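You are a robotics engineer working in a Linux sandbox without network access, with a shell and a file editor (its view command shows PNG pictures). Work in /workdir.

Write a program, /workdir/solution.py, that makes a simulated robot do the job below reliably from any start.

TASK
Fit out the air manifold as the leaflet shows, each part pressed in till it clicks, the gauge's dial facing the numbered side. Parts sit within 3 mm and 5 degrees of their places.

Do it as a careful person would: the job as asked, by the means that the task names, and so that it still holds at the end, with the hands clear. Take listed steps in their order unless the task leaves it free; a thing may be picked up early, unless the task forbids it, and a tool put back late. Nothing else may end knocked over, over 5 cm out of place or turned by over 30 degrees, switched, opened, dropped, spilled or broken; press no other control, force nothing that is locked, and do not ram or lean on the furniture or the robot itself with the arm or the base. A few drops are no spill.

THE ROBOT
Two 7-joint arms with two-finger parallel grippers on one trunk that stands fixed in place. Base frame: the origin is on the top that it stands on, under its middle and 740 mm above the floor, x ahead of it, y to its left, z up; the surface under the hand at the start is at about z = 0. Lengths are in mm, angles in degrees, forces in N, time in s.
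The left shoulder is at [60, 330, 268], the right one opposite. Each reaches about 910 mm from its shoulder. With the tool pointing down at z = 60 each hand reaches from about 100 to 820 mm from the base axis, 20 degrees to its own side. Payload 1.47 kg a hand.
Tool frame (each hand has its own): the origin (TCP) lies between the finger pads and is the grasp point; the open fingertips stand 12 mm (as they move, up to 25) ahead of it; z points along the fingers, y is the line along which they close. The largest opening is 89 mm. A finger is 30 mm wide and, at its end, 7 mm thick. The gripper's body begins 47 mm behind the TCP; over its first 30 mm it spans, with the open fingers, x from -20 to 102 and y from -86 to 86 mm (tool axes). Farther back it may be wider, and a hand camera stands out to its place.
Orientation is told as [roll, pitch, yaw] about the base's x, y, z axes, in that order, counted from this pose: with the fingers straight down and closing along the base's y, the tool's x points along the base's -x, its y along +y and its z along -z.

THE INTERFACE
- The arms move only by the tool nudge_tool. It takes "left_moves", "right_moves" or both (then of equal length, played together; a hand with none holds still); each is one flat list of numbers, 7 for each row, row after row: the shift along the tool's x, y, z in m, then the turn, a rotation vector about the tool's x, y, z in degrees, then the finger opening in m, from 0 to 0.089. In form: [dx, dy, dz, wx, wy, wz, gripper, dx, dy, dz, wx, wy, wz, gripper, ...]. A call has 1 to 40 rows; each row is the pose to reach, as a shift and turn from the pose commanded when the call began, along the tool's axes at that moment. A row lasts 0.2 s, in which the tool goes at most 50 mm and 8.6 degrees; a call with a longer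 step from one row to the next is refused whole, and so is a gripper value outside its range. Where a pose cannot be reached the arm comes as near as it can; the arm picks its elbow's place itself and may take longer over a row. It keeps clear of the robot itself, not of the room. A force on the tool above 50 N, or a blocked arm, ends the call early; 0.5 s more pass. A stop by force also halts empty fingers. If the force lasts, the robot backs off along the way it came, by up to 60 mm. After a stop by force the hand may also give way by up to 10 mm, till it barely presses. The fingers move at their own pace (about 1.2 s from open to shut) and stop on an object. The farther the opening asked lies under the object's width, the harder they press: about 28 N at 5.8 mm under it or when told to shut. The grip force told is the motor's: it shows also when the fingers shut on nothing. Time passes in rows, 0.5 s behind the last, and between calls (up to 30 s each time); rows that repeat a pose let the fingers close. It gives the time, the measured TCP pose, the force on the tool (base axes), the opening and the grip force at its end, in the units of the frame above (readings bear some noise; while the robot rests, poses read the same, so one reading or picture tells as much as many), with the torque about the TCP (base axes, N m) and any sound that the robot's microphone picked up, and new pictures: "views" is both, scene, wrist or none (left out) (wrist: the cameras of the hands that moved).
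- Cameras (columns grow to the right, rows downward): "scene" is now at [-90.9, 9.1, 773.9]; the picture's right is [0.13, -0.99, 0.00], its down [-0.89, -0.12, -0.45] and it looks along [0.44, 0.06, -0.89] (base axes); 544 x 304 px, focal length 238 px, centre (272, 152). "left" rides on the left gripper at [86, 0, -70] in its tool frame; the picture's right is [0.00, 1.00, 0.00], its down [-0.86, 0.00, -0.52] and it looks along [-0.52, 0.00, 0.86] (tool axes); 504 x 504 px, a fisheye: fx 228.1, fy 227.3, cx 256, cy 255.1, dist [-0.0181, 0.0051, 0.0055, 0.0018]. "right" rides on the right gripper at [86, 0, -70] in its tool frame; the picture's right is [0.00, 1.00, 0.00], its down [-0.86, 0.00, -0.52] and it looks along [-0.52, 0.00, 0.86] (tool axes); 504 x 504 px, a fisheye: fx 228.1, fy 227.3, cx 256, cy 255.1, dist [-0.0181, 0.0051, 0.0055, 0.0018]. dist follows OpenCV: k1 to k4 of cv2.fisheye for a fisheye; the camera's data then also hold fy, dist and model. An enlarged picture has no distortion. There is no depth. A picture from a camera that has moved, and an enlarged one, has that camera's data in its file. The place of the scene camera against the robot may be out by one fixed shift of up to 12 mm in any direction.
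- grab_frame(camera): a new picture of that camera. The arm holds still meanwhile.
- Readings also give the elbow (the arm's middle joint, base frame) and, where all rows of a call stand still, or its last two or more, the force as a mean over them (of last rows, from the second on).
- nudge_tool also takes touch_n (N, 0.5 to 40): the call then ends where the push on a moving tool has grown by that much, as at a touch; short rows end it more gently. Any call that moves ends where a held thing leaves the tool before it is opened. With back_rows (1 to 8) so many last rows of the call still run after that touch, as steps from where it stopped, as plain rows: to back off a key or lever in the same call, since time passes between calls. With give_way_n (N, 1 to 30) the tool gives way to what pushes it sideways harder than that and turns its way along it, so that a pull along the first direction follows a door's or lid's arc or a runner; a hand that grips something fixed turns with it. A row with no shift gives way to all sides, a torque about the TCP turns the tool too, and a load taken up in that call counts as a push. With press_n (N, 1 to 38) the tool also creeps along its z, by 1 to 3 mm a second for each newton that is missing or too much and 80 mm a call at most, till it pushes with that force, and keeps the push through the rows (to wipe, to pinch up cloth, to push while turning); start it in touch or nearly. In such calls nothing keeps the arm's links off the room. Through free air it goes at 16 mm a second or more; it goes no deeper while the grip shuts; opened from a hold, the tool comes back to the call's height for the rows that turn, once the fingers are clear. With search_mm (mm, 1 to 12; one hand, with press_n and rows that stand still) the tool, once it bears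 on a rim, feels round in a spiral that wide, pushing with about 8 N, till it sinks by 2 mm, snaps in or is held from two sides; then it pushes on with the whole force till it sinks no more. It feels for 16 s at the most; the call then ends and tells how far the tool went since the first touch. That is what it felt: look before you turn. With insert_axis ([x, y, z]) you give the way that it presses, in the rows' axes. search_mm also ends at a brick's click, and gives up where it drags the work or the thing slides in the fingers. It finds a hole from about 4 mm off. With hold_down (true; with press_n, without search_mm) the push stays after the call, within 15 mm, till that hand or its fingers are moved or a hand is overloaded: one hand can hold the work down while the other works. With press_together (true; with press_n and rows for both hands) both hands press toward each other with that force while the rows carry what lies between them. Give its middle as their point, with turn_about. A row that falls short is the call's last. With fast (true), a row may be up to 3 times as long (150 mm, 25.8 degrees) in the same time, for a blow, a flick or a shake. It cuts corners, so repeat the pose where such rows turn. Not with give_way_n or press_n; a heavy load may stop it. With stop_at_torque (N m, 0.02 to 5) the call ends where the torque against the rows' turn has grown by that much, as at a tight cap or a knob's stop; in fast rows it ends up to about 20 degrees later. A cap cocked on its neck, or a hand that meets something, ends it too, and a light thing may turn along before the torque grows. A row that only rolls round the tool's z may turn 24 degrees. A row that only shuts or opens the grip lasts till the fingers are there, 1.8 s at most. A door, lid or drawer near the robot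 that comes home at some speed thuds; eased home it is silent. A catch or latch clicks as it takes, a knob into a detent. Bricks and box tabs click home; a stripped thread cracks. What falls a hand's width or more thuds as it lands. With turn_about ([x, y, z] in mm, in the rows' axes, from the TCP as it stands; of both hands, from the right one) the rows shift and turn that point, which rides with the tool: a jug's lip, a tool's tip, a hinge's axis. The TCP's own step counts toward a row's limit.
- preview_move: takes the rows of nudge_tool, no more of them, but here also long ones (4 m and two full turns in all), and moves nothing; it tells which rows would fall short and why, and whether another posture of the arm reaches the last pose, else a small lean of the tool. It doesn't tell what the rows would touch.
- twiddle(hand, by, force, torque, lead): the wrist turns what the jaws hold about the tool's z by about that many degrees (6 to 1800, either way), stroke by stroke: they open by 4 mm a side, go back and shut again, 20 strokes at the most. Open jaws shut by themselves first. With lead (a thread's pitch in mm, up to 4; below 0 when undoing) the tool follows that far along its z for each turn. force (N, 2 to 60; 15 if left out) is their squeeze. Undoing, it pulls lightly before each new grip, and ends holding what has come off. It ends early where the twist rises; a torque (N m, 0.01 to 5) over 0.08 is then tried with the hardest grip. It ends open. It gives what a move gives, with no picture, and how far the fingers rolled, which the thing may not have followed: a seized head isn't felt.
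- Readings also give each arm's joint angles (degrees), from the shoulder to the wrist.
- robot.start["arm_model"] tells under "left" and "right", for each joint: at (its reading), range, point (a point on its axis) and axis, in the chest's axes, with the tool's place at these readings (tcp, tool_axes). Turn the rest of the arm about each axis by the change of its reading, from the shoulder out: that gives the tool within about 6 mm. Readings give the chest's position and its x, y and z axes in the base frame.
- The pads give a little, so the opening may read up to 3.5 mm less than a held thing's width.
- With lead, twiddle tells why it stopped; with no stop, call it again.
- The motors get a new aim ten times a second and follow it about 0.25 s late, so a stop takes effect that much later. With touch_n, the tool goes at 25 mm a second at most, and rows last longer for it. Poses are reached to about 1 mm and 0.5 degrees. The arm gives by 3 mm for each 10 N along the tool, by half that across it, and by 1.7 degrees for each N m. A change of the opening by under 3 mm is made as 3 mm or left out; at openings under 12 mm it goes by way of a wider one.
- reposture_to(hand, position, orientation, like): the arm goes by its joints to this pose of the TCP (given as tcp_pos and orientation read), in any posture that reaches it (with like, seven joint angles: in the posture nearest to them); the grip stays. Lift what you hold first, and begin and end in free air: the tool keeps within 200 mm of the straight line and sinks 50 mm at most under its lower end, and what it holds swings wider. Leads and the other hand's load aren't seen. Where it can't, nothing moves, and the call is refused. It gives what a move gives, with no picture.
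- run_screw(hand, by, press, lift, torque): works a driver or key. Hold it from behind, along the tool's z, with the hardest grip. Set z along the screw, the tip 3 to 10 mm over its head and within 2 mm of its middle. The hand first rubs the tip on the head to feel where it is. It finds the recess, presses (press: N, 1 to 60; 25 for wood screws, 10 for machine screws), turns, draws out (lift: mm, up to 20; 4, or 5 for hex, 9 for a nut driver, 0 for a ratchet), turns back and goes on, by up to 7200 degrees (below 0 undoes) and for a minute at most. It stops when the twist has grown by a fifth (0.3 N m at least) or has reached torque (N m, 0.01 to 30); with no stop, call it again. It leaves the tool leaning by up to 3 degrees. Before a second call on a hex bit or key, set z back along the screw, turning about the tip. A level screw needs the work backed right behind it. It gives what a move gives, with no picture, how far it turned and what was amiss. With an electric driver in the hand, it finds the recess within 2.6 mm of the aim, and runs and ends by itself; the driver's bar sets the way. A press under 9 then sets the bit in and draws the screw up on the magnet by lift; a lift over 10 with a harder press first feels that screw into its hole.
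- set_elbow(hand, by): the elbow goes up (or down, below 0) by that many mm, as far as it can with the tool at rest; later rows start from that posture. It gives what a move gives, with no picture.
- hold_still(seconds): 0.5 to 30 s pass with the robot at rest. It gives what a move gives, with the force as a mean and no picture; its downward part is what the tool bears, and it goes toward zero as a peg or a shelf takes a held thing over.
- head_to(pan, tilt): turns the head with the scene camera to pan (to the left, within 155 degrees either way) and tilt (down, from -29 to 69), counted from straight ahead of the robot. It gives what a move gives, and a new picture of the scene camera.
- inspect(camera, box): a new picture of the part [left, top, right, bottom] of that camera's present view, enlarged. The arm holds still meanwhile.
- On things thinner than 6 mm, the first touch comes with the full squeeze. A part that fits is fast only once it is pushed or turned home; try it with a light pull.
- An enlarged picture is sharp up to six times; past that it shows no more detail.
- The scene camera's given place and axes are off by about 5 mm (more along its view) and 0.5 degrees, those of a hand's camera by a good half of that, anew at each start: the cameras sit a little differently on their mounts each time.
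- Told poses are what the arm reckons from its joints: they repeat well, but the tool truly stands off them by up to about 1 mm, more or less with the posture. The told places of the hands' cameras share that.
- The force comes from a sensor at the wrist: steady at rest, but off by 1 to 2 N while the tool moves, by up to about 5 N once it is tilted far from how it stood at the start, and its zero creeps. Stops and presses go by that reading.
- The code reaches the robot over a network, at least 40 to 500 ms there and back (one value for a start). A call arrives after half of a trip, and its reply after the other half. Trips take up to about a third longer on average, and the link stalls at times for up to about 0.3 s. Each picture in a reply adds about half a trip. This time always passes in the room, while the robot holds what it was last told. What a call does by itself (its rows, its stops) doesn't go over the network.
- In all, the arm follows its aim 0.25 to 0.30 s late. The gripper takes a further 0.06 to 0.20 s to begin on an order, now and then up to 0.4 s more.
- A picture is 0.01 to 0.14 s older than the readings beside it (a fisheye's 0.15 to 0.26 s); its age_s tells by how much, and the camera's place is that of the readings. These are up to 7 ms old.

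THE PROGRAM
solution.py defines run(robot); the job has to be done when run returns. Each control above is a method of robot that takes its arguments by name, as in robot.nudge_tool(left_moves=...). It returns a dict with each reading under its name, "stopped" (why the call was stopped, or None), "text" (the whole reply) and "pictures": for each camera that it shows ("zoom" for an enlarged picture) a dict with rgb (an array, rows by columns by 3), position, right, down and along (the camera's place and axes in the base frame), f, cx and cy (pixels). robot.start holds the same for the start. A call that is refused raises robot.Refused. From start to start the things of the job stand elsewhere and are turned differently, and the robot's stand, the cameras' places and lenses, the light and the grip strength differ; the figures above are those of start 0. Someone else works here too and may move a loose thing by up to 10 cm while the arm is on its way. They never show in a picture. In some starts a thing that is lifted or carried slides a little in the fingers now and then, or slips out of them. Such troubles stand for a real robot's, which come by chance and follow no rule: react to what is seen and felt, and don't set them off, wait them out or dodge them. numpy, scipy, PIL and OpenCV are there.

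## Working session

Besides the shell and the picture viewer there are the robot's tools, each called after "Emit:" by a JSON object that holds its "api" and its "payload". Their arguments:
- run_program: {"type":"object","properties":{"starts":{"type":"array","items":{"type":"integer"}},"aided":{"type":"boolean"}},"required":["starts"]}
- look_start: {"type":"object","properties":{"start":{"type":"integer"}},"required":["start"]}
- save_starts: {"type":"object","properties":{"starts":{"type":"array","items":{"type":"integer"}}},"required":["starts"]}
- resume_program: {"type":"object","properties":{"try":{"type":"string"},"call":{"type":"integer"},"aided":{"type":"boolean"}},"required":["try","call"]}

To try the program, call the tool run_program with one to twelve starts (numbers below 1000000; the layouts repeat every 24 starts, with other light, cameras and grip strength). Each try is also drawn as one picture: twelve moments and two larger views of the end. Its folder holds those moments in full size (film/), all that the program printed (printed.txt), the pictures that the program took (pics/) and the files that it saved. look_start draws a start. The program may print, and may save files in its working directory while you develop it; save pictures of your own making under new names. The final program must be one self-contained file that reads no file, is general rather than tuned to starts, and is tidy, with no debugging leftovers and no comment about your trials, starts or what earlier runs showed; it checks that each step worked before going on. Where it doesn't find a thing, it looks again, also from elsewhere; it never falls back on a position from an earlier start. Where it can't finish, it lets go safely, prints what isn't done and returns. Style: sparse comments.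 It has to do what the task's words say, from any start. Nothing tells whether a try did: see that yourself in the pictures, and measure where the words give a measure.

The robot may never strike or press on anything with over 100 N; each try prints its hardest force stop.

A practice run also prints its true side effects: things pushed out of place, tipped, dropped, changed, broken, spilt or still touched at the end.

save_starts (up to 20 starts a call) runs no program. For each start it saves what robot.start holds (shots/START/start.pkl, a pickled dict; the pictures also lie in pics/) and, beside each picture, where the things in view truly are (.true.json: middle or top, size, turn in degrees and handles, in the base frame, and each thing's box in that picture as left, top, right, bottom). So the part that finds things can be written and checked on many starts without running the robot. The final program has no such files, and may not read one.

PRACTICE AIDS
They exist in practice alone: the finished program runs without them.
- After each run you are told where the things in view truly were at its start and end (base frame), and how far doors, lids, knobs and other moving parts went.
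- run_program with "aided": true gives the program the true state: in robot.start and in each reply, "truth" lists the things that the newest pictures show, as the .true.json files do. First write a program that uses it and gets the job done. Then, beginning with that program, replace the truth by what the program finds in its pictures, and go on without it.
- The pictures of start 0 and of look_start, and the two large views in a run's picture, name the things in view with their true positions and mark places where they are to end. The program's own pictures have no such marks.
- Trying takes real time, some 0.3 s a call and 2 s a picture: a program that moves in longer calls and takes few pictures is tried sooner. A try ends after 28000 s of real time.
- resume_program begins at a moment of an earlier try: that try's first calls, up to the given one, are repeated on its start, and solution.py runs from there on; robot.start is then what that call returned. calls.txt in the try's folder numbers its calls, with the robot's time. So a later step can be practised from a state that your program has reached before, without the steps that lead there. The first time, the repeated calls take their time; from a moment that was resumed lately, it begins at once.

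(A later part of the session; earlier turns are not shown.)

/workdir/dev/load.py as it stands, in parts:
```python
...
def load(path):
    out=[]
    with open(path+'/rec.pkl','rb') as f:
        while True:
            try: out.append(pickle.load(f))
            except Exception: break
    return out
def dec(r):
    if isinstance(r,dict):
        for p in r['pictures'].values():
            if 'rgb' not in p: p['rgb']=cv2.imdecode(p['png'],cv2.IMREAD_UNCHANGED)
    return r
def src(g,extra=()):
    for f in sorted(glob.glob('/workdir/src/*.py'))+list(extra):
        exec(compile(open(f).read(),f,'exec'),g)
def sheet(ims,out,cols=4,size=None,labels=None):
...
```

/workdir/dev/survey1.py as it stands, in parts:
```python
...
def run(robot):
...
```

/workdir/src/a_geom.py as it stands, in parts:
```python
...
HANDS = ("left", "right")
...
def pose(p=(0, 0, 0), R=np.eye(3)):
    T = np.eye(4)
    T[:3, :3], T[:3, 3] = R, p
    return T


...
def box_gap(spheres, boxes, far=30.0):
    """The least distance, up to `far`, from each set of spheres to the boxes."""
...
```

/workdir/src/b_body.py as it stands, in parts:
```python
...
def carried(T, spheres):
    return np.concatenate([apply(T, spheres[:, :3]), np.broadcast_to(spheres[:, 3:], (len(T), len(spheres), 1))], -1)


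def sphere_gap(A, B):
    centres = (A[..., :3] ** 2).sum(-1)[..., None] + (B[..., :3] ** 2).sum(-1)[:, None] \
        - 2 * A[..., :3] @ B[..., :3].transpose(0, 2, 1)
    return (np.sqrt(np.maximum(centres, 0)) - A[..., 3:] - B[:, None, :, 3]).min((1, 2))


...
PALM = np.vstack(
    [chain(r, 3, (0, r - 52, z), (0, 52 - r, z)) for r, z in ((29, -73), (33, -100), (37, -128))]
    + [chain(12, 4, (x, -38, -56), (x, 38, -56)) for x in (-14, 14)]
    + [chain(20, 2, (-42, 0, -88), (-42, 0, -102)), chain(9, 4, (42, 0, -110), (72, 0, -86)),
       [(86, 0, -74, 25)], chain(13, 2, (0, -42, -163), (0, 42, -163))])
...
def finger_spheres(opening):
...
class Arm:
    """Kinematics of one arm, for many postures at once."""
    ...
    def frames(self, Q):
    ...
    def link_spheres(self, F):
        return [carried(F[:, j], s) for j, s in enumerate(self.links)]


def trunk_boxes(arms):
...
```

Emit:
{"api": "run_program", "payload": {"starts": [1,2,3,5,6,8,11], "aided": true}}

```text
start 1: the program ran to its end; ended at 108 s after 100 calls; force stops 0; side effects: none; picture: runs/015_start1/film.png
truly, at the start (base frame, mm): red manifold block middle [325.0, 178.0, 19.0], turned -90.0 degrees; large brass cartridge middle [477.0, 445.0, 12.0], turned 18.0 degrees; blue release collet middle [164.0, 2.0, 9.0], turned -53.0 degrees; large brass cartridge middle [403.0, 426.0, 12.0], turned -116.0 degrees; blue release collet middle [164.0, 328.0, 9.0], turned -14.0 degrees; small brass cartridge middle [225.0, 471.0, 12.0], turned -132.0 degrees; orange release collet middle [134.0, 148.0, 9.0], turned 142.0 degrees; large brass cartridge middle [113.0, 417.0, 12.0], turned 132.0 degrees; blue release collet middle [134.0, 243.0, 9.0], turned 78.0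 degrees; small brass cartridge middle [248.0, 296.0, 12.0], turned 35.0 degrees; orange release collet middle [412.0, 128.0, 9.0], turned -59.0 degrees; push-in hose tail middle [395.0, 77.0, 9.0], turned -134.0 degrees; push-in hose tail middle [404.0, 267.0, 9.0], turned -157.0 degrees; yellow blanking stopper middle [271.0, -121.0, 10.0], turned 153.0 degrees; sintered bronze silencer middle [354.0, 347.0, 29.0], turned 160.0 degrees; black pressure gauge middle [423.0, 178.0, 10.0], turned -162.0 degrees
truly, at the end (base frame, mm): red manifold block middle [325.0, 178.0, 19.0], turned -90.0 degrees; large brass cartridge middle [477.0, 445.0, 12.0], turned 18.0 degrees; blue release collet middle [164.0, 2.0, 9.0], turned -53.0 degrees; large brass cartridge middle [403.0, 426.0, 12.0], turned -116.0 degrees; blue release collet middle [164.0, 328.0, 9.0], turned -14.0 degrees; small brass cartridge middle [225.0, 471.0, 12.0], turned -132.0 degrees; orange release collet middle [134.0, 148.0, 9.0], turned 142.0 degrees; large brass cartridge middle [113.0, 417.0, 12.0], turned 132.0 degrees; blue release collet middle [134.0, 243.0, 9.0], turned 78.0 degrees; small brass cartridge middle [248.0, 296.0, 12.0], turned 35.0 degrees; orange release collet middle [412.0, 128.0, 9.0], turned -59.0 degrees; push-in hose tail middle [395.0, 77.0, 9.0], turned -134.0 degrees; push-in hose tail middle [404.0, 267.0, 9.0], turned -157.0 degrees; yellow blanking stopper middle [271.0, -121.0, 10.0], turned 153.0 degrees; sintered bronze silencer middle [354.0, 347.0, 29.0], turned 160.0 degrees; black pressure gauge middle [423.0, 178.0, 10.0], turned -162.0 degrees

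start 2: the program ran to its end; ended at 99 s after 97 calls; force stops 0; side effects: none; picture: runs/015_start2/film.png
truly, at the start (base frame, mm): red manifold block middle [335.0, 145.0, 19.0], turned -88.0 degrees; large brass cartridge middle [149.0, 167.0, 12.0], turned 129.0 degrees; blue release collet middle [163.0, 114.0, 9.0], turned 135.0 degrees; large brass cartridge middle [287.0, 416.0, 12.0], turned -67.0 degrees; blue release collet middle [79.0, 117.0, 9.0], turned -147.0 degrees; small brass cartridge middle [116.0, 262.0, 12.0], turned -77.0 degrees; orange release collet middle [405.0, 238.0, 9.0], turned 165.0 degrees; large brass cartridge middle [460.0, 351.0, 12.0], turned 141.0 degrees; blue release collet middle [417.0, 23.0, 9.0], turned -56.0 degrees; small brass cartridge middle [409.0, 79.0, 12.0], turned 155.0 degrees; orange release collet middle [198.0, -199.0, 9.0], turned 59.0 degrees; push-in hose tail middle [122.0, -55.0, 9.0], turned 24.0 degrees; push-in hose tail middle [143.0, -112.0, 9.0], turned -134.0 degrees; yellow blanking stopper middle [152.0, -192.0, 10.0], turned 70.0 degrees; sintered bronze silencer middle [179.0, 269.0, 8.0], turned 35.0 degrees; black pressure gauge middle [392.0, -59.0, 37.0], turned 42.0 degrees
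truly, at the end (base frame, mm): red manifold block middle [335.0, 145.0, 19.0], turned -88.0 degrees; large brass cartridge middle [149.0, 167.0, 12.0], turned 129.0 degrees; blue release collet middle [163.0, 114.0, 9.0], turned 135.0 degrees; large brass cartridge middle [287.0, 416.0, 12.0], turned -67.0 degrees; blue release collet middle [79.0, 117.0, 9.0], turned -147.0 degrees; small brass cartridge middle [116.0, 262.0, 12.0], turned -77.0 degrees; orange release collet middle [405.0, 238.0, 9.0], turned 165.0 degrees; large brass cartridge middle [460.0, 351.0, 12.0], turned 141.0 degrees; blue release collet middle [417.0, 23.0, 9.0], turned -56.0 degrees; small brass cartridge middle [409.0, 79.0, 12.0], turned 155.0 degrees; orange release collet middle [198.0, -199.0, 9.0], turned 59.0 degrees; push-in hose tail middle [122.0, -55.0, 9.0], turned 24.0 degrees; push-in hose tail middle [143.0, -112.0, 9.0], turned -134.0 degrees; yellow blanking stopper middle [152.0, -192.0, 10.0], turned 70.0 degrees; sintered bronze silencer middle [179.0, 269.0, 8.0], turned 35.0 degrees; black pressure gauge middle [392.0, -59.0, 37.0], turned 42.0 degrees

start 3: the program ran to its end; ended at 126 s after 107 calls; force stops 0; side effects: none; picture: runs/015_start3/film.png
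truly, at the start (base frame, mm): red manifold block middle [340.0, 59.0, 19.0], turned 84.0 degrees; large brass cartridge middle [447.0, 306.0, 12.0], turned -146.0 degrees; blue release collet middle [438.0, 251.0, 9.0], turned 123.0 degrees; large brass cartridge middle [124.0, 130.0, 12.0], turned 87.0 degrees; blue release collet middle [236.0, 156.0, 10.0], turned 130.0 degrees; small brass cartridge middle [61.0, 248.0, 12.0], turned -117.0 degrees; orange release collet middle [329.0, 376.0, 9.0], turned 162.0 degrees; large brass cartridge middle [222.0, 360.0, 12.0], turned 87.0 degrees; blue release collet middle [233.0, -246.0, 9.0], turned -51.0 degrees; small brass cartridge middle [468.0, 88.0, 12.0], turned 85.0 degrees; orange release collet middle [144.0, 53.0, 9.0], turned 105.0 degrees; push-in hose tail middle [108.0, -171.0, 9.0], turned -56.0 degrees; push-in hose tail middle [421.0, -58.0, 9.0], turned 153.0 degrees; yellow blanking stopper middle [106.0, -20.0, 10.0], turned 100.0 degrees; sintered bronze silencer middle [160.0, 235.0, 8.0], turned 63.0 degrees; black pressure gauge middle [310.0, -230.0, 10.0], turned -116.0 degrees
truly, at the end (base frame, mm): red manifold block middle [340.0, 59.0, 19.0], turned 84.0 degrees; large brass cartridge middle [447.0, 306.0, 12.0], turned -146.0 degrees; blue release collet middle [438.0, 251.0, 9.0], turned 123.0 degrees; large brass cartridge middle [124.0, 130.0, 12.0], turned 87.0 degrees; blue release collet middle [236.0, 156.0, 10.0], turned 130.0 degrees; small brass cartridge middle [61.0, 248.0, 12.0], turned -117.0 degrees; orange release collet middle [329.0, 376.0, 9.0], turned 162.0 degrees; large brass cartridge middle [222.0, 360.0, 12.0], turned 87.0 degrees; blue release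 collet middle [233.0, -246.0, 9.0], turned -51.0 degrees; small brass cartridge middle [468.0, 88.0, 12.0], turned 85.0 degrees; orange release collet middle [144.0, 53.0, 9.0], turned 105.0 degrees; push-in hose tail middle [108.0, -171.0, 9.0], turned -56.0 degrees; push-in hose tail middle [421.0, -58.0, 9.0], turned 153.0 degrees; yellow blanking stopper middle [106.0, -20.0, 10.0], turned 100.0 degrees; sintered bronze silencer middle [160.0, 235.0, 8.0], turned 63.0 degrees; black pressure gauge middle [310.0, -230.0, 10.0], turned -116.0 degrees

start 5: the program ran to its end; ended at 105 s after 98 calls; force stops 0; side effects: none; picture: runs/015_start5/film.png
truly, at the start (base frame, mm): red manifold block middle [384.0, 78.0, 19.0], turned -77.0 degrees; large brass cartridge middle [371.0, 358.0, 12.0], turned 128.0 degrees; blue release collet middle [178.0, 19.0, 9.0], turned 11.0 degrees; large brass cartridge middle [291.0, 81.0, 12.0], turned -14.0 degrees; blue release collet middle [149.0, 147.0, 9.0], turned 24.0 degrees; small brass cartridge middle [499.0, 315.0, 12.0], turned 179.0 degrees; orange release collet middle [158.0, -30.0, 9.0], turned 135.0 degrees; large brass cartridge middle [13.0, 144.0, 12.0], turned -50.0 degrees; blue release collet middle [427.0, -163.0, 9.0], turned -145.0 degrees; small brass cartridge middle [452.0, 297.0, 12.0], turned -146.0 degrees; orange release collet middle [290.0, 14.0, 9.0], turned 34.0 degrees; push-in hose tail middle [88.0, 105.0, 9.0], turned 73.0 degrees; push-in hose tail middle [90.0, -66.0, 9.0], turned 11.0 degrees; yellow blanking stopper middle [78.0, -196.0, 10.0], turned 8.0 degrees; sintered bronze silencer middle [252.0, 369.0, 8.0], turned -104.0 degrees;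 black pressure gauge middle [401.0, -64.0, 10.0], turned -168.0 degrees
truly, at the end (base frame, mm): red manifold block middle [384.0, 78.0, 19.0], turned -77.0 degrees; large brass cartridge middle [371.0, 358.0, 12.0], turned 128.0 degrees; blue release collet middle [178.0, 19.0, 9.0], turned 11.0 degrees; large brass cartridge middle [291.0, 81.0, 12.0], turned -14.0 degrees; blue release collet middle [149.0, 147.0, 9.0], turned 24.0 degrees; small brass cartridge middle [499.0, 315.0, 12.0], turned 179.0 degrees; orange release collet middle [158.0, -30.0, 9.0], turned 135.0 degrees; large brass cartridge middle [13.0, 144.0, 12.0], turned -50.0 degrees; blue release collet middle [427.0, -163.0, 9.0], turned -145.0 degrees; small brass cartridge middle [452.0, 297.0, 12.0], turned -146.0 degrees; orange release collet middle [290.0, 14.0, 9.0], turned 34.0 degrees; push-in hose tail middle [88.0, 105.0, 9.0], turned 73.0 degrees; push-in hose tail middle [90.0, -66.0, 9.0], turned 11.0 degrees; yellow blanking stopper middle [78.0, -196.0, 10.0], turned 8.0 degrees; sintered bronze silencer middle [252.0, 369.0, 8.0], turned -104.0 degrees; black pressure gauge middle [401.0, -64.0, 10.0], turned -168.0 degrees

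start 6: the program ran to its end; ended at 118 s after 100 calls; force stops 0; side effects: none; picture: runs/015_start6/film.png
truly, at the start (base frame, mm): red manifold block middle [322.0, 289.0, 19.0], turned -92.0 degrees; large brass cartridge middle [135.0, 560.0, 12.0], turned 36.0 degrees; blue release collet middle [420.0, 241.0, 9.0], turned 126.0 degrees; large brass cartridge middle [336.0, 569.0, 12.0], turned -50.0 degrees; blue release collet middle [113.0, -35.0, 9.0], turned 164.0 degrees; small brass cartridge middle [419.0, 446.0, 12.0], turned 151.0 degrees; orange release collet middle [419.0, 123.0, 9.0], turned -28.0 degrees; large brass cartridge middle [433.0, 549.0, 12.0], turned 30.0 degrees; blue release collet middle [135.0, 151.0, 9.0], turned -123.0 degrees; small brass cartridge middle [405.0, 498.0, 12.0], turned -128.0 degrees; orange release collet middle [164.0, 267.0, 9.0], turned -8.0 degrees; push-in hose tail middle [74.0, 193.0, 9.0], turned 23.0 degrees; push-in hose tail middle [402.0, 348.0, 9.0], turned 166.0 degrees; yellow blanking stopper middle [291.0, 153.0, 10.0], turned -16.0 degrees; sintered bronze silencer middle [60.0, 478.0, 8.0], turned -72.0 degrees; black pressure gauge middle [435.0, 22.0, 10.0], turned -166.0 degrees
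truly, at the end (base frame, mm): red manifold block middle [322.0, 289.0, 19.0], turned -92.0 degrees; blue release collet middle [420.0, 241.0, 9.0], turned 126.0 degrees; large brass cartridge middle [336.0, 569.0, 12.0], turned -50.0 degrees; blue release collet middle [113.0, -35.0, 9.0], turned 164.0 degrees; small brass cartridge middle [419.0, 446.0, 12.0], turned 151.0 degrees; orange release collet middle [419.0, 123.0, 9.0], turned -28.0 degrees; large brass cartridge middle [433.0, 549.0, 12.0], turned 30.0 degrees; blue release collet middle [135.0, 151.0, 9.0], turned -123.0 degrees; small brass cartridge middle [405.0, 498.0, 12.0], turned -128.0 degrees; orange release collet middle [164.0, 267.0, 9.0], turned -8.0 degrees; push-in hose tail middle [74.0, 193.0, 9.0], turned 23.0 degrees; push-in hose tail middle [402.0, 348.0, 9.0], turned 166.0 degrees; yellow blanking stopper middle [291.0, 153.0, 10.0], turned -16.0 degrees; sintered bronze silencer middle [60.0, 478.0, 8.0], turned -72.0 degrees; black pressure gauge middle [435.0, 22.0, 10.0], turned -166.0 degrees; black kit board middle [292.0, 480.0, 8.0], turned -90.0 degrees

start 8: the program ran to its end; ended at 136 s after 97 calls; force stops 0; side effects: none; picture: runs/015_start8/film.png
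truly, at the start (base frame, mm): red manifold block middle [316.0, 81.0, 19.0], turned -91.0 degrees; large brass cartridge middle [162.0, 8.0, 12.0], turned -18.0 degrees; blue release collet middle [124.0, -69.0, 9.0], turned 161.0 degrees; large brass cartridge middle [86.0, 162.0, 12.0], turned -127.0 degrees; blue release collet middle [152.0, 184.0, 9.0], turned 108.0 degrees; small brass cartridge middle [436.0, 286.0, 12.0], turned 16.0 degrees; orange release collet middle [117.0, 73.0, 9.0], turned 107.0 degrees; large brass cartridge middle [414.0, 27.0, 12.0], turned -153.0 degrees; blue release collet middle [425.0, -48.0, 9.0], turned 115.0 degrees; small brass cartridge middle [155.0, 124.0, 12.0], turned -168.0 degrees; orange release collet middle [435.0, -151.0, 9.0], turned -79.0 degrees; push-in hose tail middle [143.0, -240.0, 9.0], turned 156.0 degrees; push-in hose tail middle [266.0, -218.0, 9.0], turned 79.0 degrees; yellow blanking stopper middle [411.0, 141.0, 10.0], turned -121.0 degrees; sintered bronze silencer middle [148.0, 252.0, 8.0], turned 18.0 degrees; black pressure gauge middle [166.0, -102.0, 10.0], turned 161.0 degrees
truly, at the end (base frame, mm): red manifold block middle [316.0, 81.0, 19.0], turned -91.0 degrees; large brass cartridge middle [162.0, 8.0, 12.0], turned -18.0 degrees; blue release collet middle [124.0, -69.0, 9.0], turned 161.0 degrees; large brass cartridge middle [86.0, 162.0, 12.0], turned -127.0 degrees; blue release collet middle [152.0, 184.0, 9.0], turned 108.0 degrees; small brass cartridge middle [436.0, 286.0, 12.0], turned 16.0 degrees; orange release collet middle [117.0, 73.0, 9.0], turned 107.0 degrees; large brass cartridge middle [414.0, 27.0, 12.0], turned -153.0 degrees; blue release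 collet middle [425.0, -48.0, 9.0], turned 115.0 degrees; small brass cartridge middle [155.0, 124.0, 12.0], turned -168.0 degrees; orange release collet middle [435.0, -151.0, 9.0], turned -79.0 degrees; push-in hose tail middle [143.0, -240.0, 9.0], turned 156.0 degrees; push-in hose tail middle [266.0, -218.0, 9.0], turned 79.0 degrees; yellow blanking stopper middle [411.0, 141.0, 10.0], turned -121.0 degrees; sintered bronze silencer middle [148.0, 252.0, 8.0], turned 18.0 degrees; black pressure gauge middle [166.0, -102.0, 10.0], turned 161.0 degrees

start 11: the program crashed; ended at 14 s after 8 calls; force stops 0; side effects: none; picture: runs/015_start11/film.png
truly, at the start (base frame, mm): red manifold block middle [320.0, 384.0, 19.0], turned -88.0 degrees; large brass cartridge middle [143.0, 627.0, 12.0], turned -138.0 degrees; blue release collet middle [72.0, 429.0, 9.0], turned 42.0 degrees; large brass cartridge middle [170.0, 573.0, 12.0], turned -171.0 degrees; blue release collet middle [124.0, 106.0, 9.0], turned -113.0 degrees; small brass cartridge middle [429.0, 563.0, 12.0], turned 18.0 degrees; orange release collet middle [451.0, 227.0, 9.0], turned 44.0 degrees; large brass cartridge middle [445.0, 380.0, 12.0], turned -110.0 degrees; blue release collet middle [176.0, 108.0, 9.0], turned -47.0 degrees; small brass cartridge middle [447.0, 617.0, 12.0], turned 57.0 degrees; orange release collet middle [131.0, 410.0, 9.0], turned 55.0 degrees; push-in hose tail middle [363.0, 260.0, 9.0], turned 64.0 degrees; push-in hose tail middle [404.0, 437.0, 9.0], turned -95.0 degrees; yellow blanking stopper middle [166.0, 198.0, 10.0], turned -105.0 degrees; sintered bronze silencer middle [400.0, 337.0, 8.0], turned 2.0 degrees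; black pressure gauge middle [96.0, 191.0, 10.0], turned -30.0 degrees
truly, at the end (base frame, mm): red manifold block middle [320.0, 384.0, 19.0], turned -88.0 degrees; large brass cartridge middle [143.0, 627.0, 12.0], turned -138.0 degrees; blue release collet middle [72.0, 429.0, 9.0], turned 42.0 degrees; large brass cartridge middle [170.0, 573.0, 12.0], turned -171.0 degrees; blue release collet middle [124.0, 106.0, 9.0], turned -113.0 degrees; small brass cartridge middle [429.0, 563.0, 12.0], turned 18.0 degrees; orange release collet middle [451.0, 227.0, 9.0], turned 44.0 degrees; large brass cartridge middle [445.0, 380.0, 12.0], turned -110.0 degrees; blue release collet middle [176.0, 108.0, 9.0], turned -47.0 degrees; small brass cartridge middle [447.0, 617.0, 12.0], turned 57.0 degrees; orange release collet middle [131.0, 410.0, 9.0], turned 55.0 degrees; push-in hose tail middle [363.0, 260.0, 9.0], turned 64.0 degrees; push-in hose tail middle [404.0, 437.0, 9.0], turned -95.0 degrees; yellow blanking stopper middle [166.0, 198.0, 10.0], turned -105.0 degrees; sintered bronze silencer middle [400.0, 337.0, 8.0], turned 2.0 degrees; black pressure gauge middle [96.0, 191.0, 10.0], turned -30.0 degrees
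Traceback (most recent call last):
  File "solution.py", line 540, in run
    for h in hands: h.park()
                    ~~~~~~^^
  File "solution.py", line 478, in park
    self.go([[T] for T in spots], np.zeros(len(spots)))
    ~~~~~~~^^^^^^^^^^^^^^^^^^^^^^^^^^^^^^^^^^^^^^^^^^^^
  File "solution.py", line 448, in go
    raise Trouble(f"the {self.name} hand cannot get there")
<run_path>.Trouble: the right hand cannot get there
```

```bash
cd /workdir; for R in runs/015*; do echo $R; cat $R/log.txt; done; cat > /tmp/v.py <<'E'
import sys; sys.path.insert(0,'/workdir/dev')
from load import *
L=load(sys.argv[1]); ims=[];lab=[]
for n,k,r,tag in L:
    if isinstance(r,dict) and tag.startswith(sys.argv[2]) and (len(sys.argv)<6 or n==sys.argv[5]):
        for c,p in dec(r)['pictures'].items(): ims.append(p['rgb']);lab.append(tag)
sheet(ims,'/tmp/a.png',int(sys.argv[3]),float(sys.argv[4]),lab)
E
python3 /tmp/v.py runs/014_start0 s 4 0.8
```

```text
runs/015_start1
parked 5.561934471130371 7.2 [-58.8 -36.    8.5 120.    5.   95.7 128.7] [  12.5  -46.7  -31.4  118.5  -22.8  102.7 -105.5]
survey 44.07565259933472 26.7
calib 97.35211133956909 62.8
parts 157.6613585948944 107.7
runs/015_start11
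STOP 4 reposture_to stopped (right hand): the arm was blocked; the commanded pose is now the measured one
posture off 5 [-8.3  9.8  9.9  1.1  7.1 -6.6 33. ] [  22.1  -51.2  -34.4  117.7  -27.3  106.1 -144.2]
STOP 5 reposture_to stopped (right hand): the arm was blocked (forearm on something outside); the commanded pose is now the measured one
posture off 6 [  7.2   1.9   3.9   0.3  -0.8  -1.  -36.6] [  4.7 -43.6 -28.1 118.9 -19.3 100.6 -65.1]
STOP 6 reposture_to stopped (right hand): the arm was blocked; the commanded pose is now the measured one
posture off 7 [-39.2  24.    8.2   0.1  13.6 -18.6   8.4] [  52.9  -68.2  -31.6  119.5  -34.4  120.4 -114. ]
STOP 7 reposture_to stopped (right hand): the arm was blocked (forearm on something outside); the commanded pose is now the measured one
posture off 8 [-35.8  21.5   8.    0.4  12.2 -16.8 -33.1] [ 52.9 -68.2 -31.6 119.5 -34.4 120.4 -69. ]
STOP 8 reposture_to stopped (right hand): the arm was blocked (forearm on something outside); the commanded pose is now the measured one
runs/015_start2
parked 4.705604314804077 5.8 [-44.8 -42.8   5.4 124.    3.7  98.7 139.5] [  -0.5  -42.2  -26.   119.3  -17.    99.2 -113.3]
survey 34.77024483680725 17.9
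calib 90.46997785568237 54.5
posture off 75 [-42.1  16.2  -8.3   5.5   2.8 -22.7 -39.4] [ 84.5 -88.7 -17.3 117.8 -32.5 146.4  11.1]
posture off 76 [-34.9  20.2 -10.7   5.2  10.7 -25.9 -27.8] [ 80.8 -85.6 -26.  110.1 -48.8 144.6  -9.3]
parts 149.785569190979 98.5
runs/015_start3
parked 4.703774452209473 6.5 [  28.3  -54.5  -35.7  117.2  -30.1  108.9 -140.1] [  28.3  -54.8  -35.8  117.2  -29.9  108.8 -139.7]
survey 38.55750012397766 21.6
REFUSED 49 reposture_to it found no way there; nothing moved
calib 96.58906888961792 62.5
posture off 75 [-32.6  19.1  -9.5   4.8  10.4 -24.1 -25.8] [  78.2  -84.3  -27.3  110.5  -48.4  142.5 -101.6]
posture off 76 [-27.6  13.1  -7.8   4.    4.5 -18.1 -23.9] [  89.4  -86.2  -23.1  114.3  -41.7  144.  -128.1]
REFUSED 94 reposture_to it found no way there; nothing moved
parts 177.99036478996277 125.9
runs/015_start5
parked 3.7555205821990967 5.5 [  30.   -56.7  -29.2  121.7  -25.6  109.4 -131.2] [  27.1  -53.7  -35.5  117.4  -29.4  108.1 -141. ]
survey 33.447470903396606 21.5
calib 85.8040497303009 60.9
parts 142.25095868110657 105.0
runs/015_start6
parked 4.431109189987183 6.4 [-47.5 -35.4   1.6 120.    0.9  95.4 133.7] [   3.3  -43.5  -27.7  119.   -18.5  100.2 -111.1]
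survey 41.591880321502686 24.9
calib 102.8516297340393 69.0
parts 163.764319896698 118.0
runs/015_start8
parked 7.0875420570373535 8.5 [  30.6  -55.8  -36.   117.1  -31.3  109.8 -138.4] [  26.6  -53.6  -35.4  117.3  -29.3  108.1 -140.9]
survey 41.52940821647644 31.4
posture off 57 [-11.8  -0.3  12.1  -0.1  -0.8   0.2   0.7] [101.1   1.6 -35.3 106.6   0.6  45.2  26.3]
calib 103.5719404220581 83.2
parts 165.6240108013153 135.4
```

View /tmp/a.png

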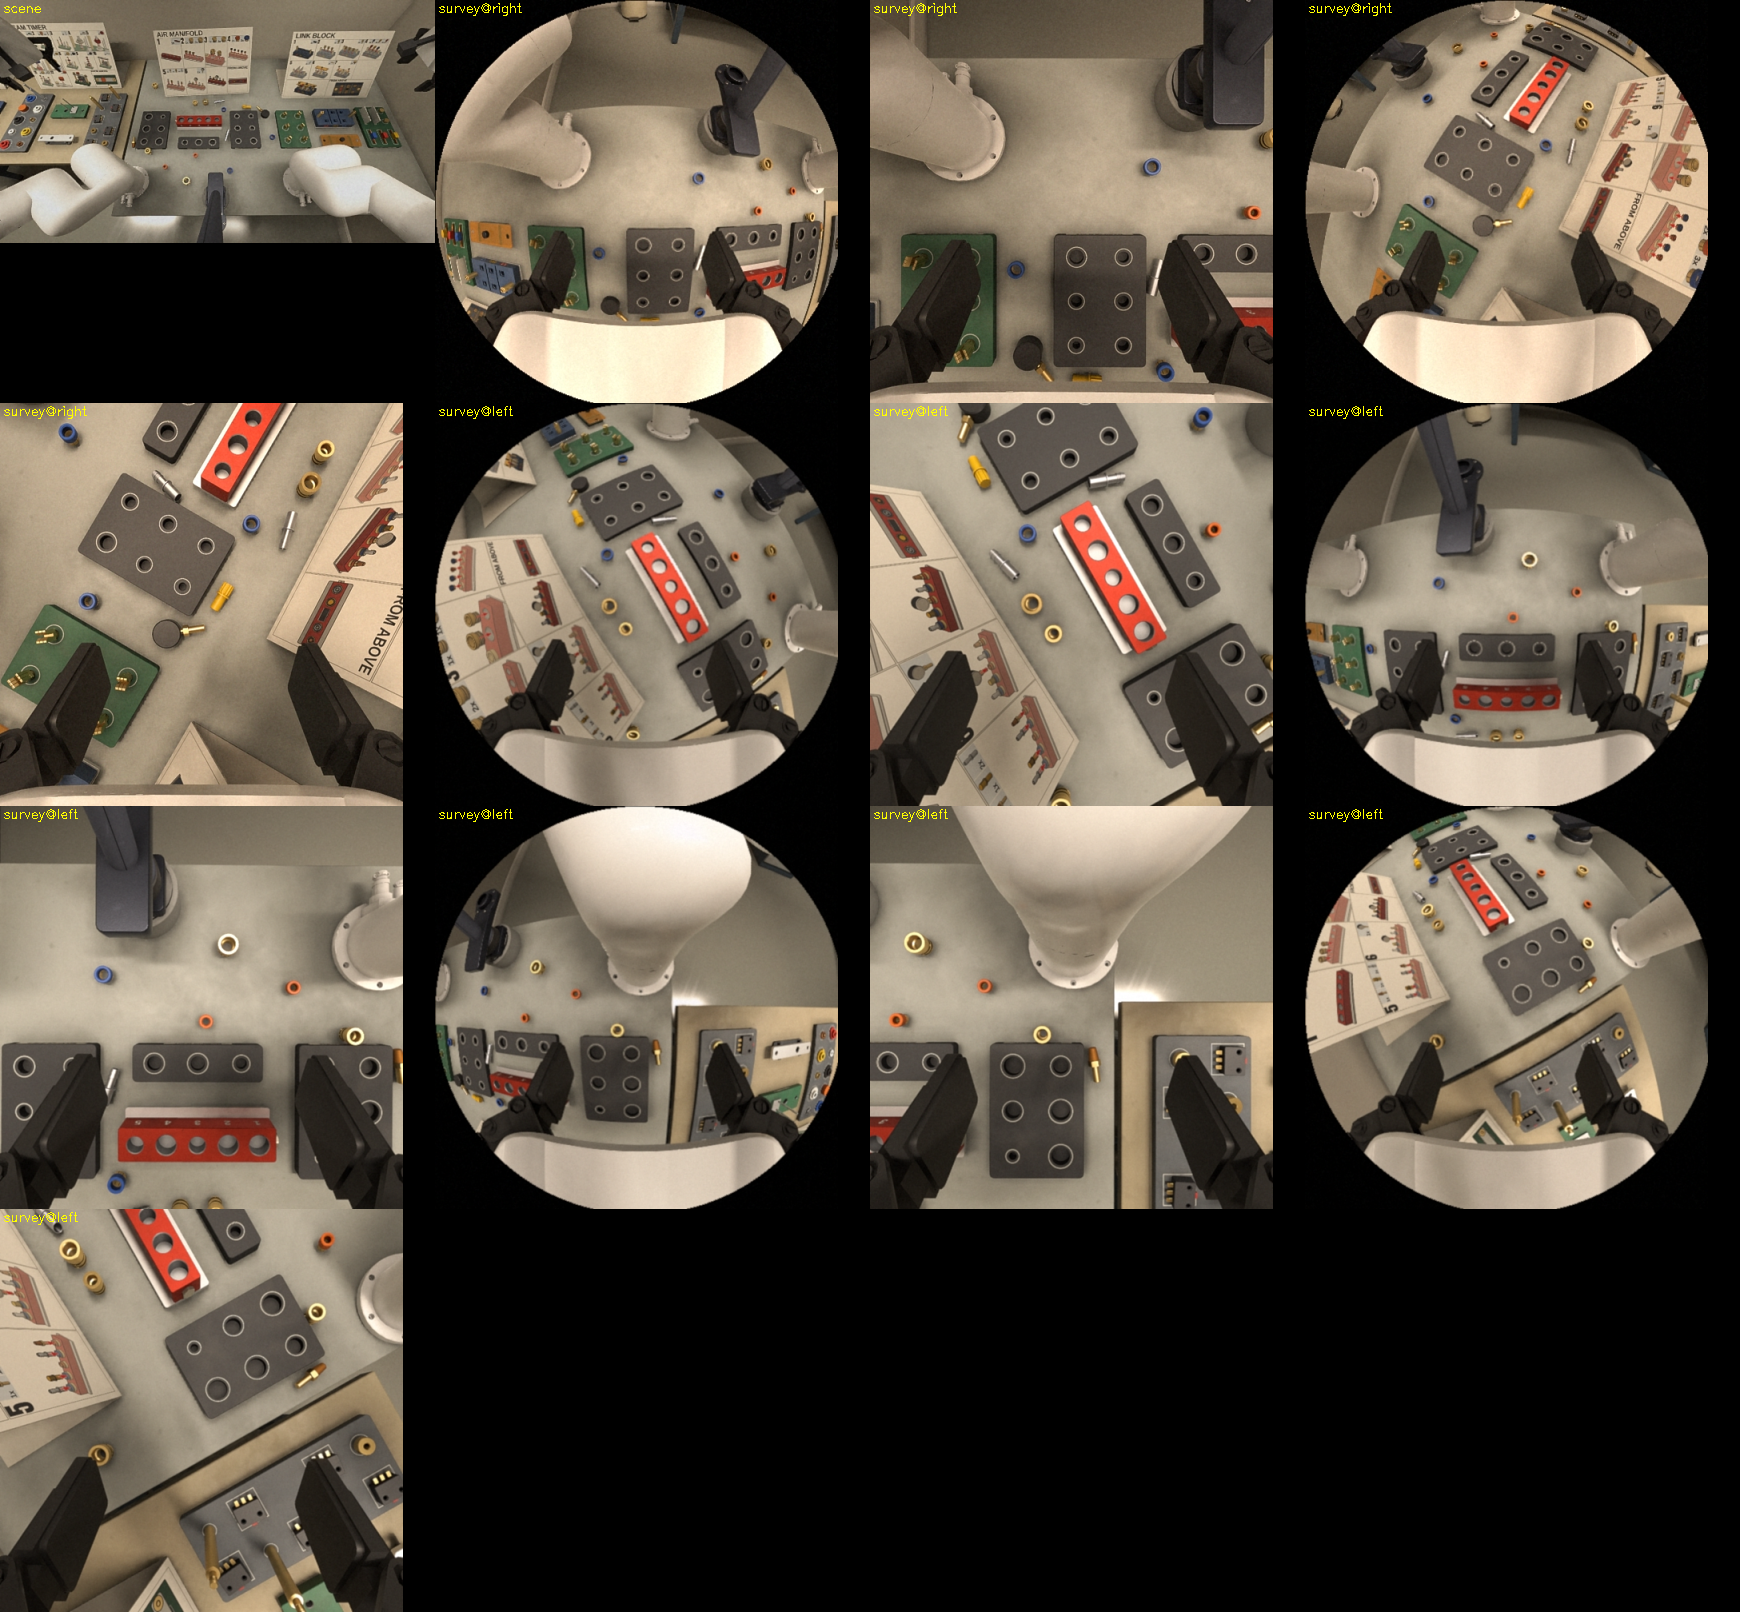

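View /workdir/runs/015_start11/film.png

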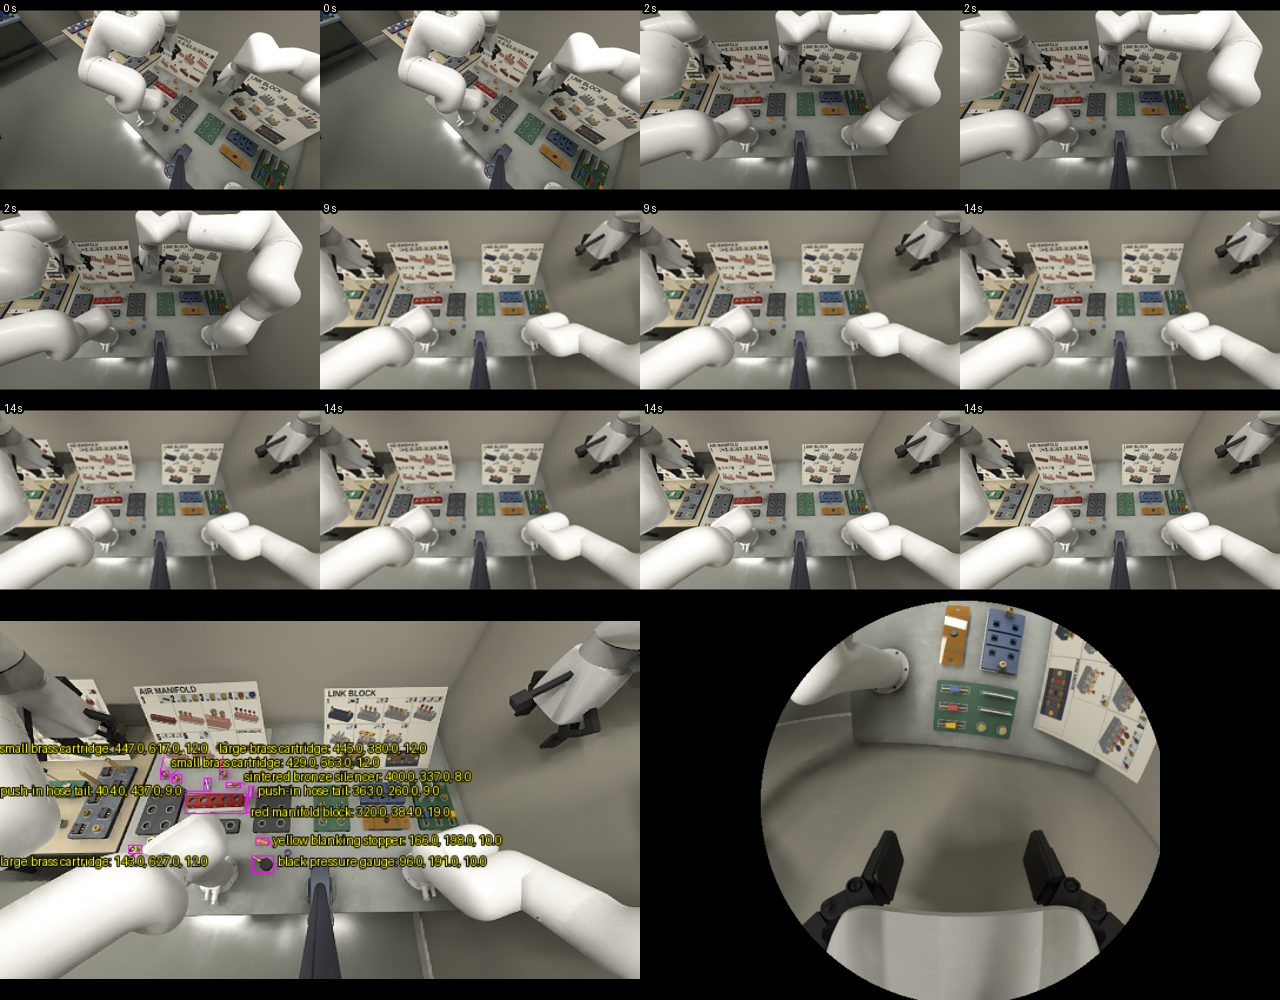

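```bash
cd /workdir; cat > /tmp/t.py <<'E'
import sys; sys.path.insert(0,'/workdir/dev')
from load import *
src(globals())
def show(run,ns):
    L=load(run); st=L[0][2]
    arms={h:Arm(st['arm_model'][h],pose((0,0,268))) for h in HANDS}; tb=trunk_boxes(arms)
    for i in ns:
        n,k,r,tag=L[i]; h=k['hand']; a=arms[h]
        for lab,q in (('like',k['like']),('got',r[h+'_joint angles'] if isinstance(r,dict) else None)):
            if q is None: continue
            F=a.frames(np.array([q])); ls=a.link_spheres(F); T=F[:,6]@a.tool; al=np.concatenate(ls,1)[0]
            tool=carried(T,np.vstack([PALM,finger_spheres(89)]))
            print(run[-3:],i,h,lab,np.round(q),'tcp',T[0,:3,3].round(),'mast',[round(box_gap(l,tb[:4],200.)[0]) for l in ls+[tool]],'self',[round(sphere_gap(l,tool)[0]) for l in ls[:5]],round(sphere_gap(np.concatenate(ls[:2],1),np.concatenate(ls[4:],1))[0]),'ymin',al[np.argmin(al[:,1]-al[:,3])].round())
show('runs/015_start11',[4,5,6,7,8]); show('runs/015_start2',[75,76]); show('runs/015_start3',[49,75,76,94]); show('runs/015_start8',[57])
E
python3 /tmp/t.py
```

```text
t11 4 right like [  14.  -47.  -32.  118.  -23.  103. -105.] tcp [ 260. -530.  400.] mast [200, 193, 200, 200, 200, 200, 200] self [211, 237, 262, 166, 53] 188 ymin [ 169. -558.  646.   34.]
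t11 4 right got [  17.  -42.  -26.  118.  -21.  100. -108.] tcp [ 307. -482.  405.] mast [200, 192, 200, 200, 200, 200, 200] self [219, 245, 273, 171, 53] 188 ymin [   3. -508.  587.   45.]
t11 5 right like [  22.  -51.  -34.  118.  -27.  106. -144.] tcp [ 260. -530.  400.] mast [200, 193, 200, 200, 200, 200, 200] self [205, 207, 244, 160, 54] 189 ymin [ 172. -566.  645.   34.]
t11 5 right got [  14.  -41.  -24.  119.  -20.  100. -111.] tcp [ 304. -483.  404.] mast [200, 192, 200, 200, 200, 200, 200] self [218, 247, 276, 173, 52] 187 ymin [  -1. -498.  590.   45.]
t11 6 right like [  5. -44. -28. 119. -19. 101. -65.] tcp [ 260. -530.  400.] mast [200, 190, 200, 200, 200, 200, 200] self [205, 227, 272, 172, 68] 187 ymin [ 174. -543.  647.   40.]
t11 6 right got [  12.  -42.  -24.  119.  -20.  100. -102.] tcp [ 298. -488.  402.] mast [200, 193, 200, 200, 200, 200, 200] self [211, 238, 272, 170, 54] 187 ymin [  -7. -496.  589.   45.]
t11 7 right like [  53.  -68.  -32.  119.  -34.  120. -114.] tcp [ 260. -470.  400.] mast [200, 200, 200, 200, 200, 200, 200] self [181, 187, 214, 132, 50] 186 ymin [  47. -620.  492.   45.]
t11 7 right got [  14.  -44.  -23.  120.  -21.  102. -106.] tcp [ 288. -480.  408.] mast [200, 193, 200, 200, 200, 200, 200] self [205, 234, 266, 168, 53] 186 ymin [ -13. -498.  586.   45.]
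t11 8 right like [ 53. -68. -32. 119. -34. 120. -69.] tcp [ 260. -470.  400.] mast [200, 200, 200, 200, 200, 200, 200] self [172, 181, 210, 136, 65] 186 ymin [  47. -620.  492.   45.]
t11 8 right got [  17.  -47.  -24.  120.  -22.  104. -102.] tcp [ 281. -474.  411.] mast [200, 192, 200, 200, 200, 200, 200] self [198, 227, 259, 165, 54] 186 ymin [ -16. -507.  580.   45.]
rt2 75 right like [ 85. -89. -17. 118. -33. 146.  11.] tcp [ 200. -470.  400.] mast [200, 200, 200, 200, 200, 200, 200] self [135, 110, 149, 77, 49] 189 ymin [ 161. -647.  431.   45.]
rt2 75 right got [ 42. -72. -26. 123. -30. 124. -28.] tcp [ 200. -469.  400.] mast [200, 200, 200, 200, 200, 200, 200] self [134, 149, 213, 138, 79] 180 ymin [ -16. -605.  487.   45.]
rt2 76 right like [ 81. -86. -26. 110. -49. 145.  -9.] tcp [ 260. -530.  400.] mast [200, 200, 200, 200, 200, 200, 200] self [205, 167, 155, 78, 53] 200 ymin [ 159. -666.  425.   45.]
rt2 76 right got [ 46. -65. -37. 115. -38. 119. -37.] tcp [ 260. -530.  400.] mast [200, 200, 200, 200, 200, 200, 200] self [203, 208, 242, 153, 79] 192 ymin [  16. -626.  493.   45.]
rt3 49 right like [-24.  57. 101. 111. -40.  77. -72.] tcp [304.  86. 242.] mast [200, 200, 200, 200, 200, 200, 200] self [297, 260, 341, 197, 67] 173 ymin [ 229. -404.  389.   44.]
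rt3 75 right like [  78.  -84.  -27.  111.  -48.  142. -102.] tcp [ 260. -530.  400.] mast [200, 200, 200, 200, 200, 200, 200] self [205, 179, 137, 52, 39] 199 ymin [ 146. -667.  428.   45.]
rt3 75 right got [  46.  -65.  -37.  115.  -38.  118. -127.] tcp [ 260. -530.  400.] mast [200, 200, 200, 200, 200, 200, 200] self [205, 199, 228, 142, 50] 192 ymin [  15. -626.  494.   45.]
rt3 76 right like [  89.  -86.  -23.  114.  -42.  144. -128.] tcp [ 260. -470.  400.] mast [200, 200, 200, 200, 200, 200, 200] self [183, 160, 135, 58, 39] 194 ymin [ 201. -639.  430.   45.]
rt3 76 right got [  62.  -73.  -31.  118.  -37.  126. -152.] tcp [ 260. -471.  400.] mast [200, 200, 200, 200, 200, 200, 200] self [182, 172, 180, 102, 55] 188 ymin [  81. -636.  473.   45.]
rt3 94 left like [ 106.  -52.  -34.  162.  -11.   94. -148.] tcp [ 79. 216. 173.] mast [200, 200, 200, 200, 200, 154, 124] self [7, 53, 214, 185, 56] 101 ymin [144. 103. 389.  42.]
rt8 57 right like [101.   2. -35. 107.   1.  45.  26.] tcp [298. 208. 343.] mast [200, 200, 200, 200, 200, 200, 200] self [456, 440, 389, 234, 61] 204 ymin [ -17. -345.  263.   50.]
rt8 57 right got [ 89.   1. -23. 106.  -0.  45.  27.] tcp [298. 208. 344.] mast [200, 200, 200, 200, 200, 200, 200] self [458, 439, 389, 234, 60] 204 ymin [  68. -330.  268.   50.]
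```

```bash
cd /workdir; cat > /tmp/v.py <<'E'
import sys; sys.path.insert(0,'/workdir/dev')
from load import *
ims=[];lab=[]
for run in sys.argv[4:]:
  for n,k,r,tag in load(run):
    if isinstance(r,dict) and tag.startswith(sys.argv[1]) and n=='inspect':
        for c,p in dec(r)['pictures'].items(): ims.append(p['rgb']);lab.append(tag[5:20])
sheet(ims,'/tmp/a.png',int(sys.argv[2]),float(sys.argv[3]),lab)
E
python3 /tmp/v.py part 9 0.4 runs/014_start0 runs/015_start{1,2,3,5}
```

```text
(no output)
```

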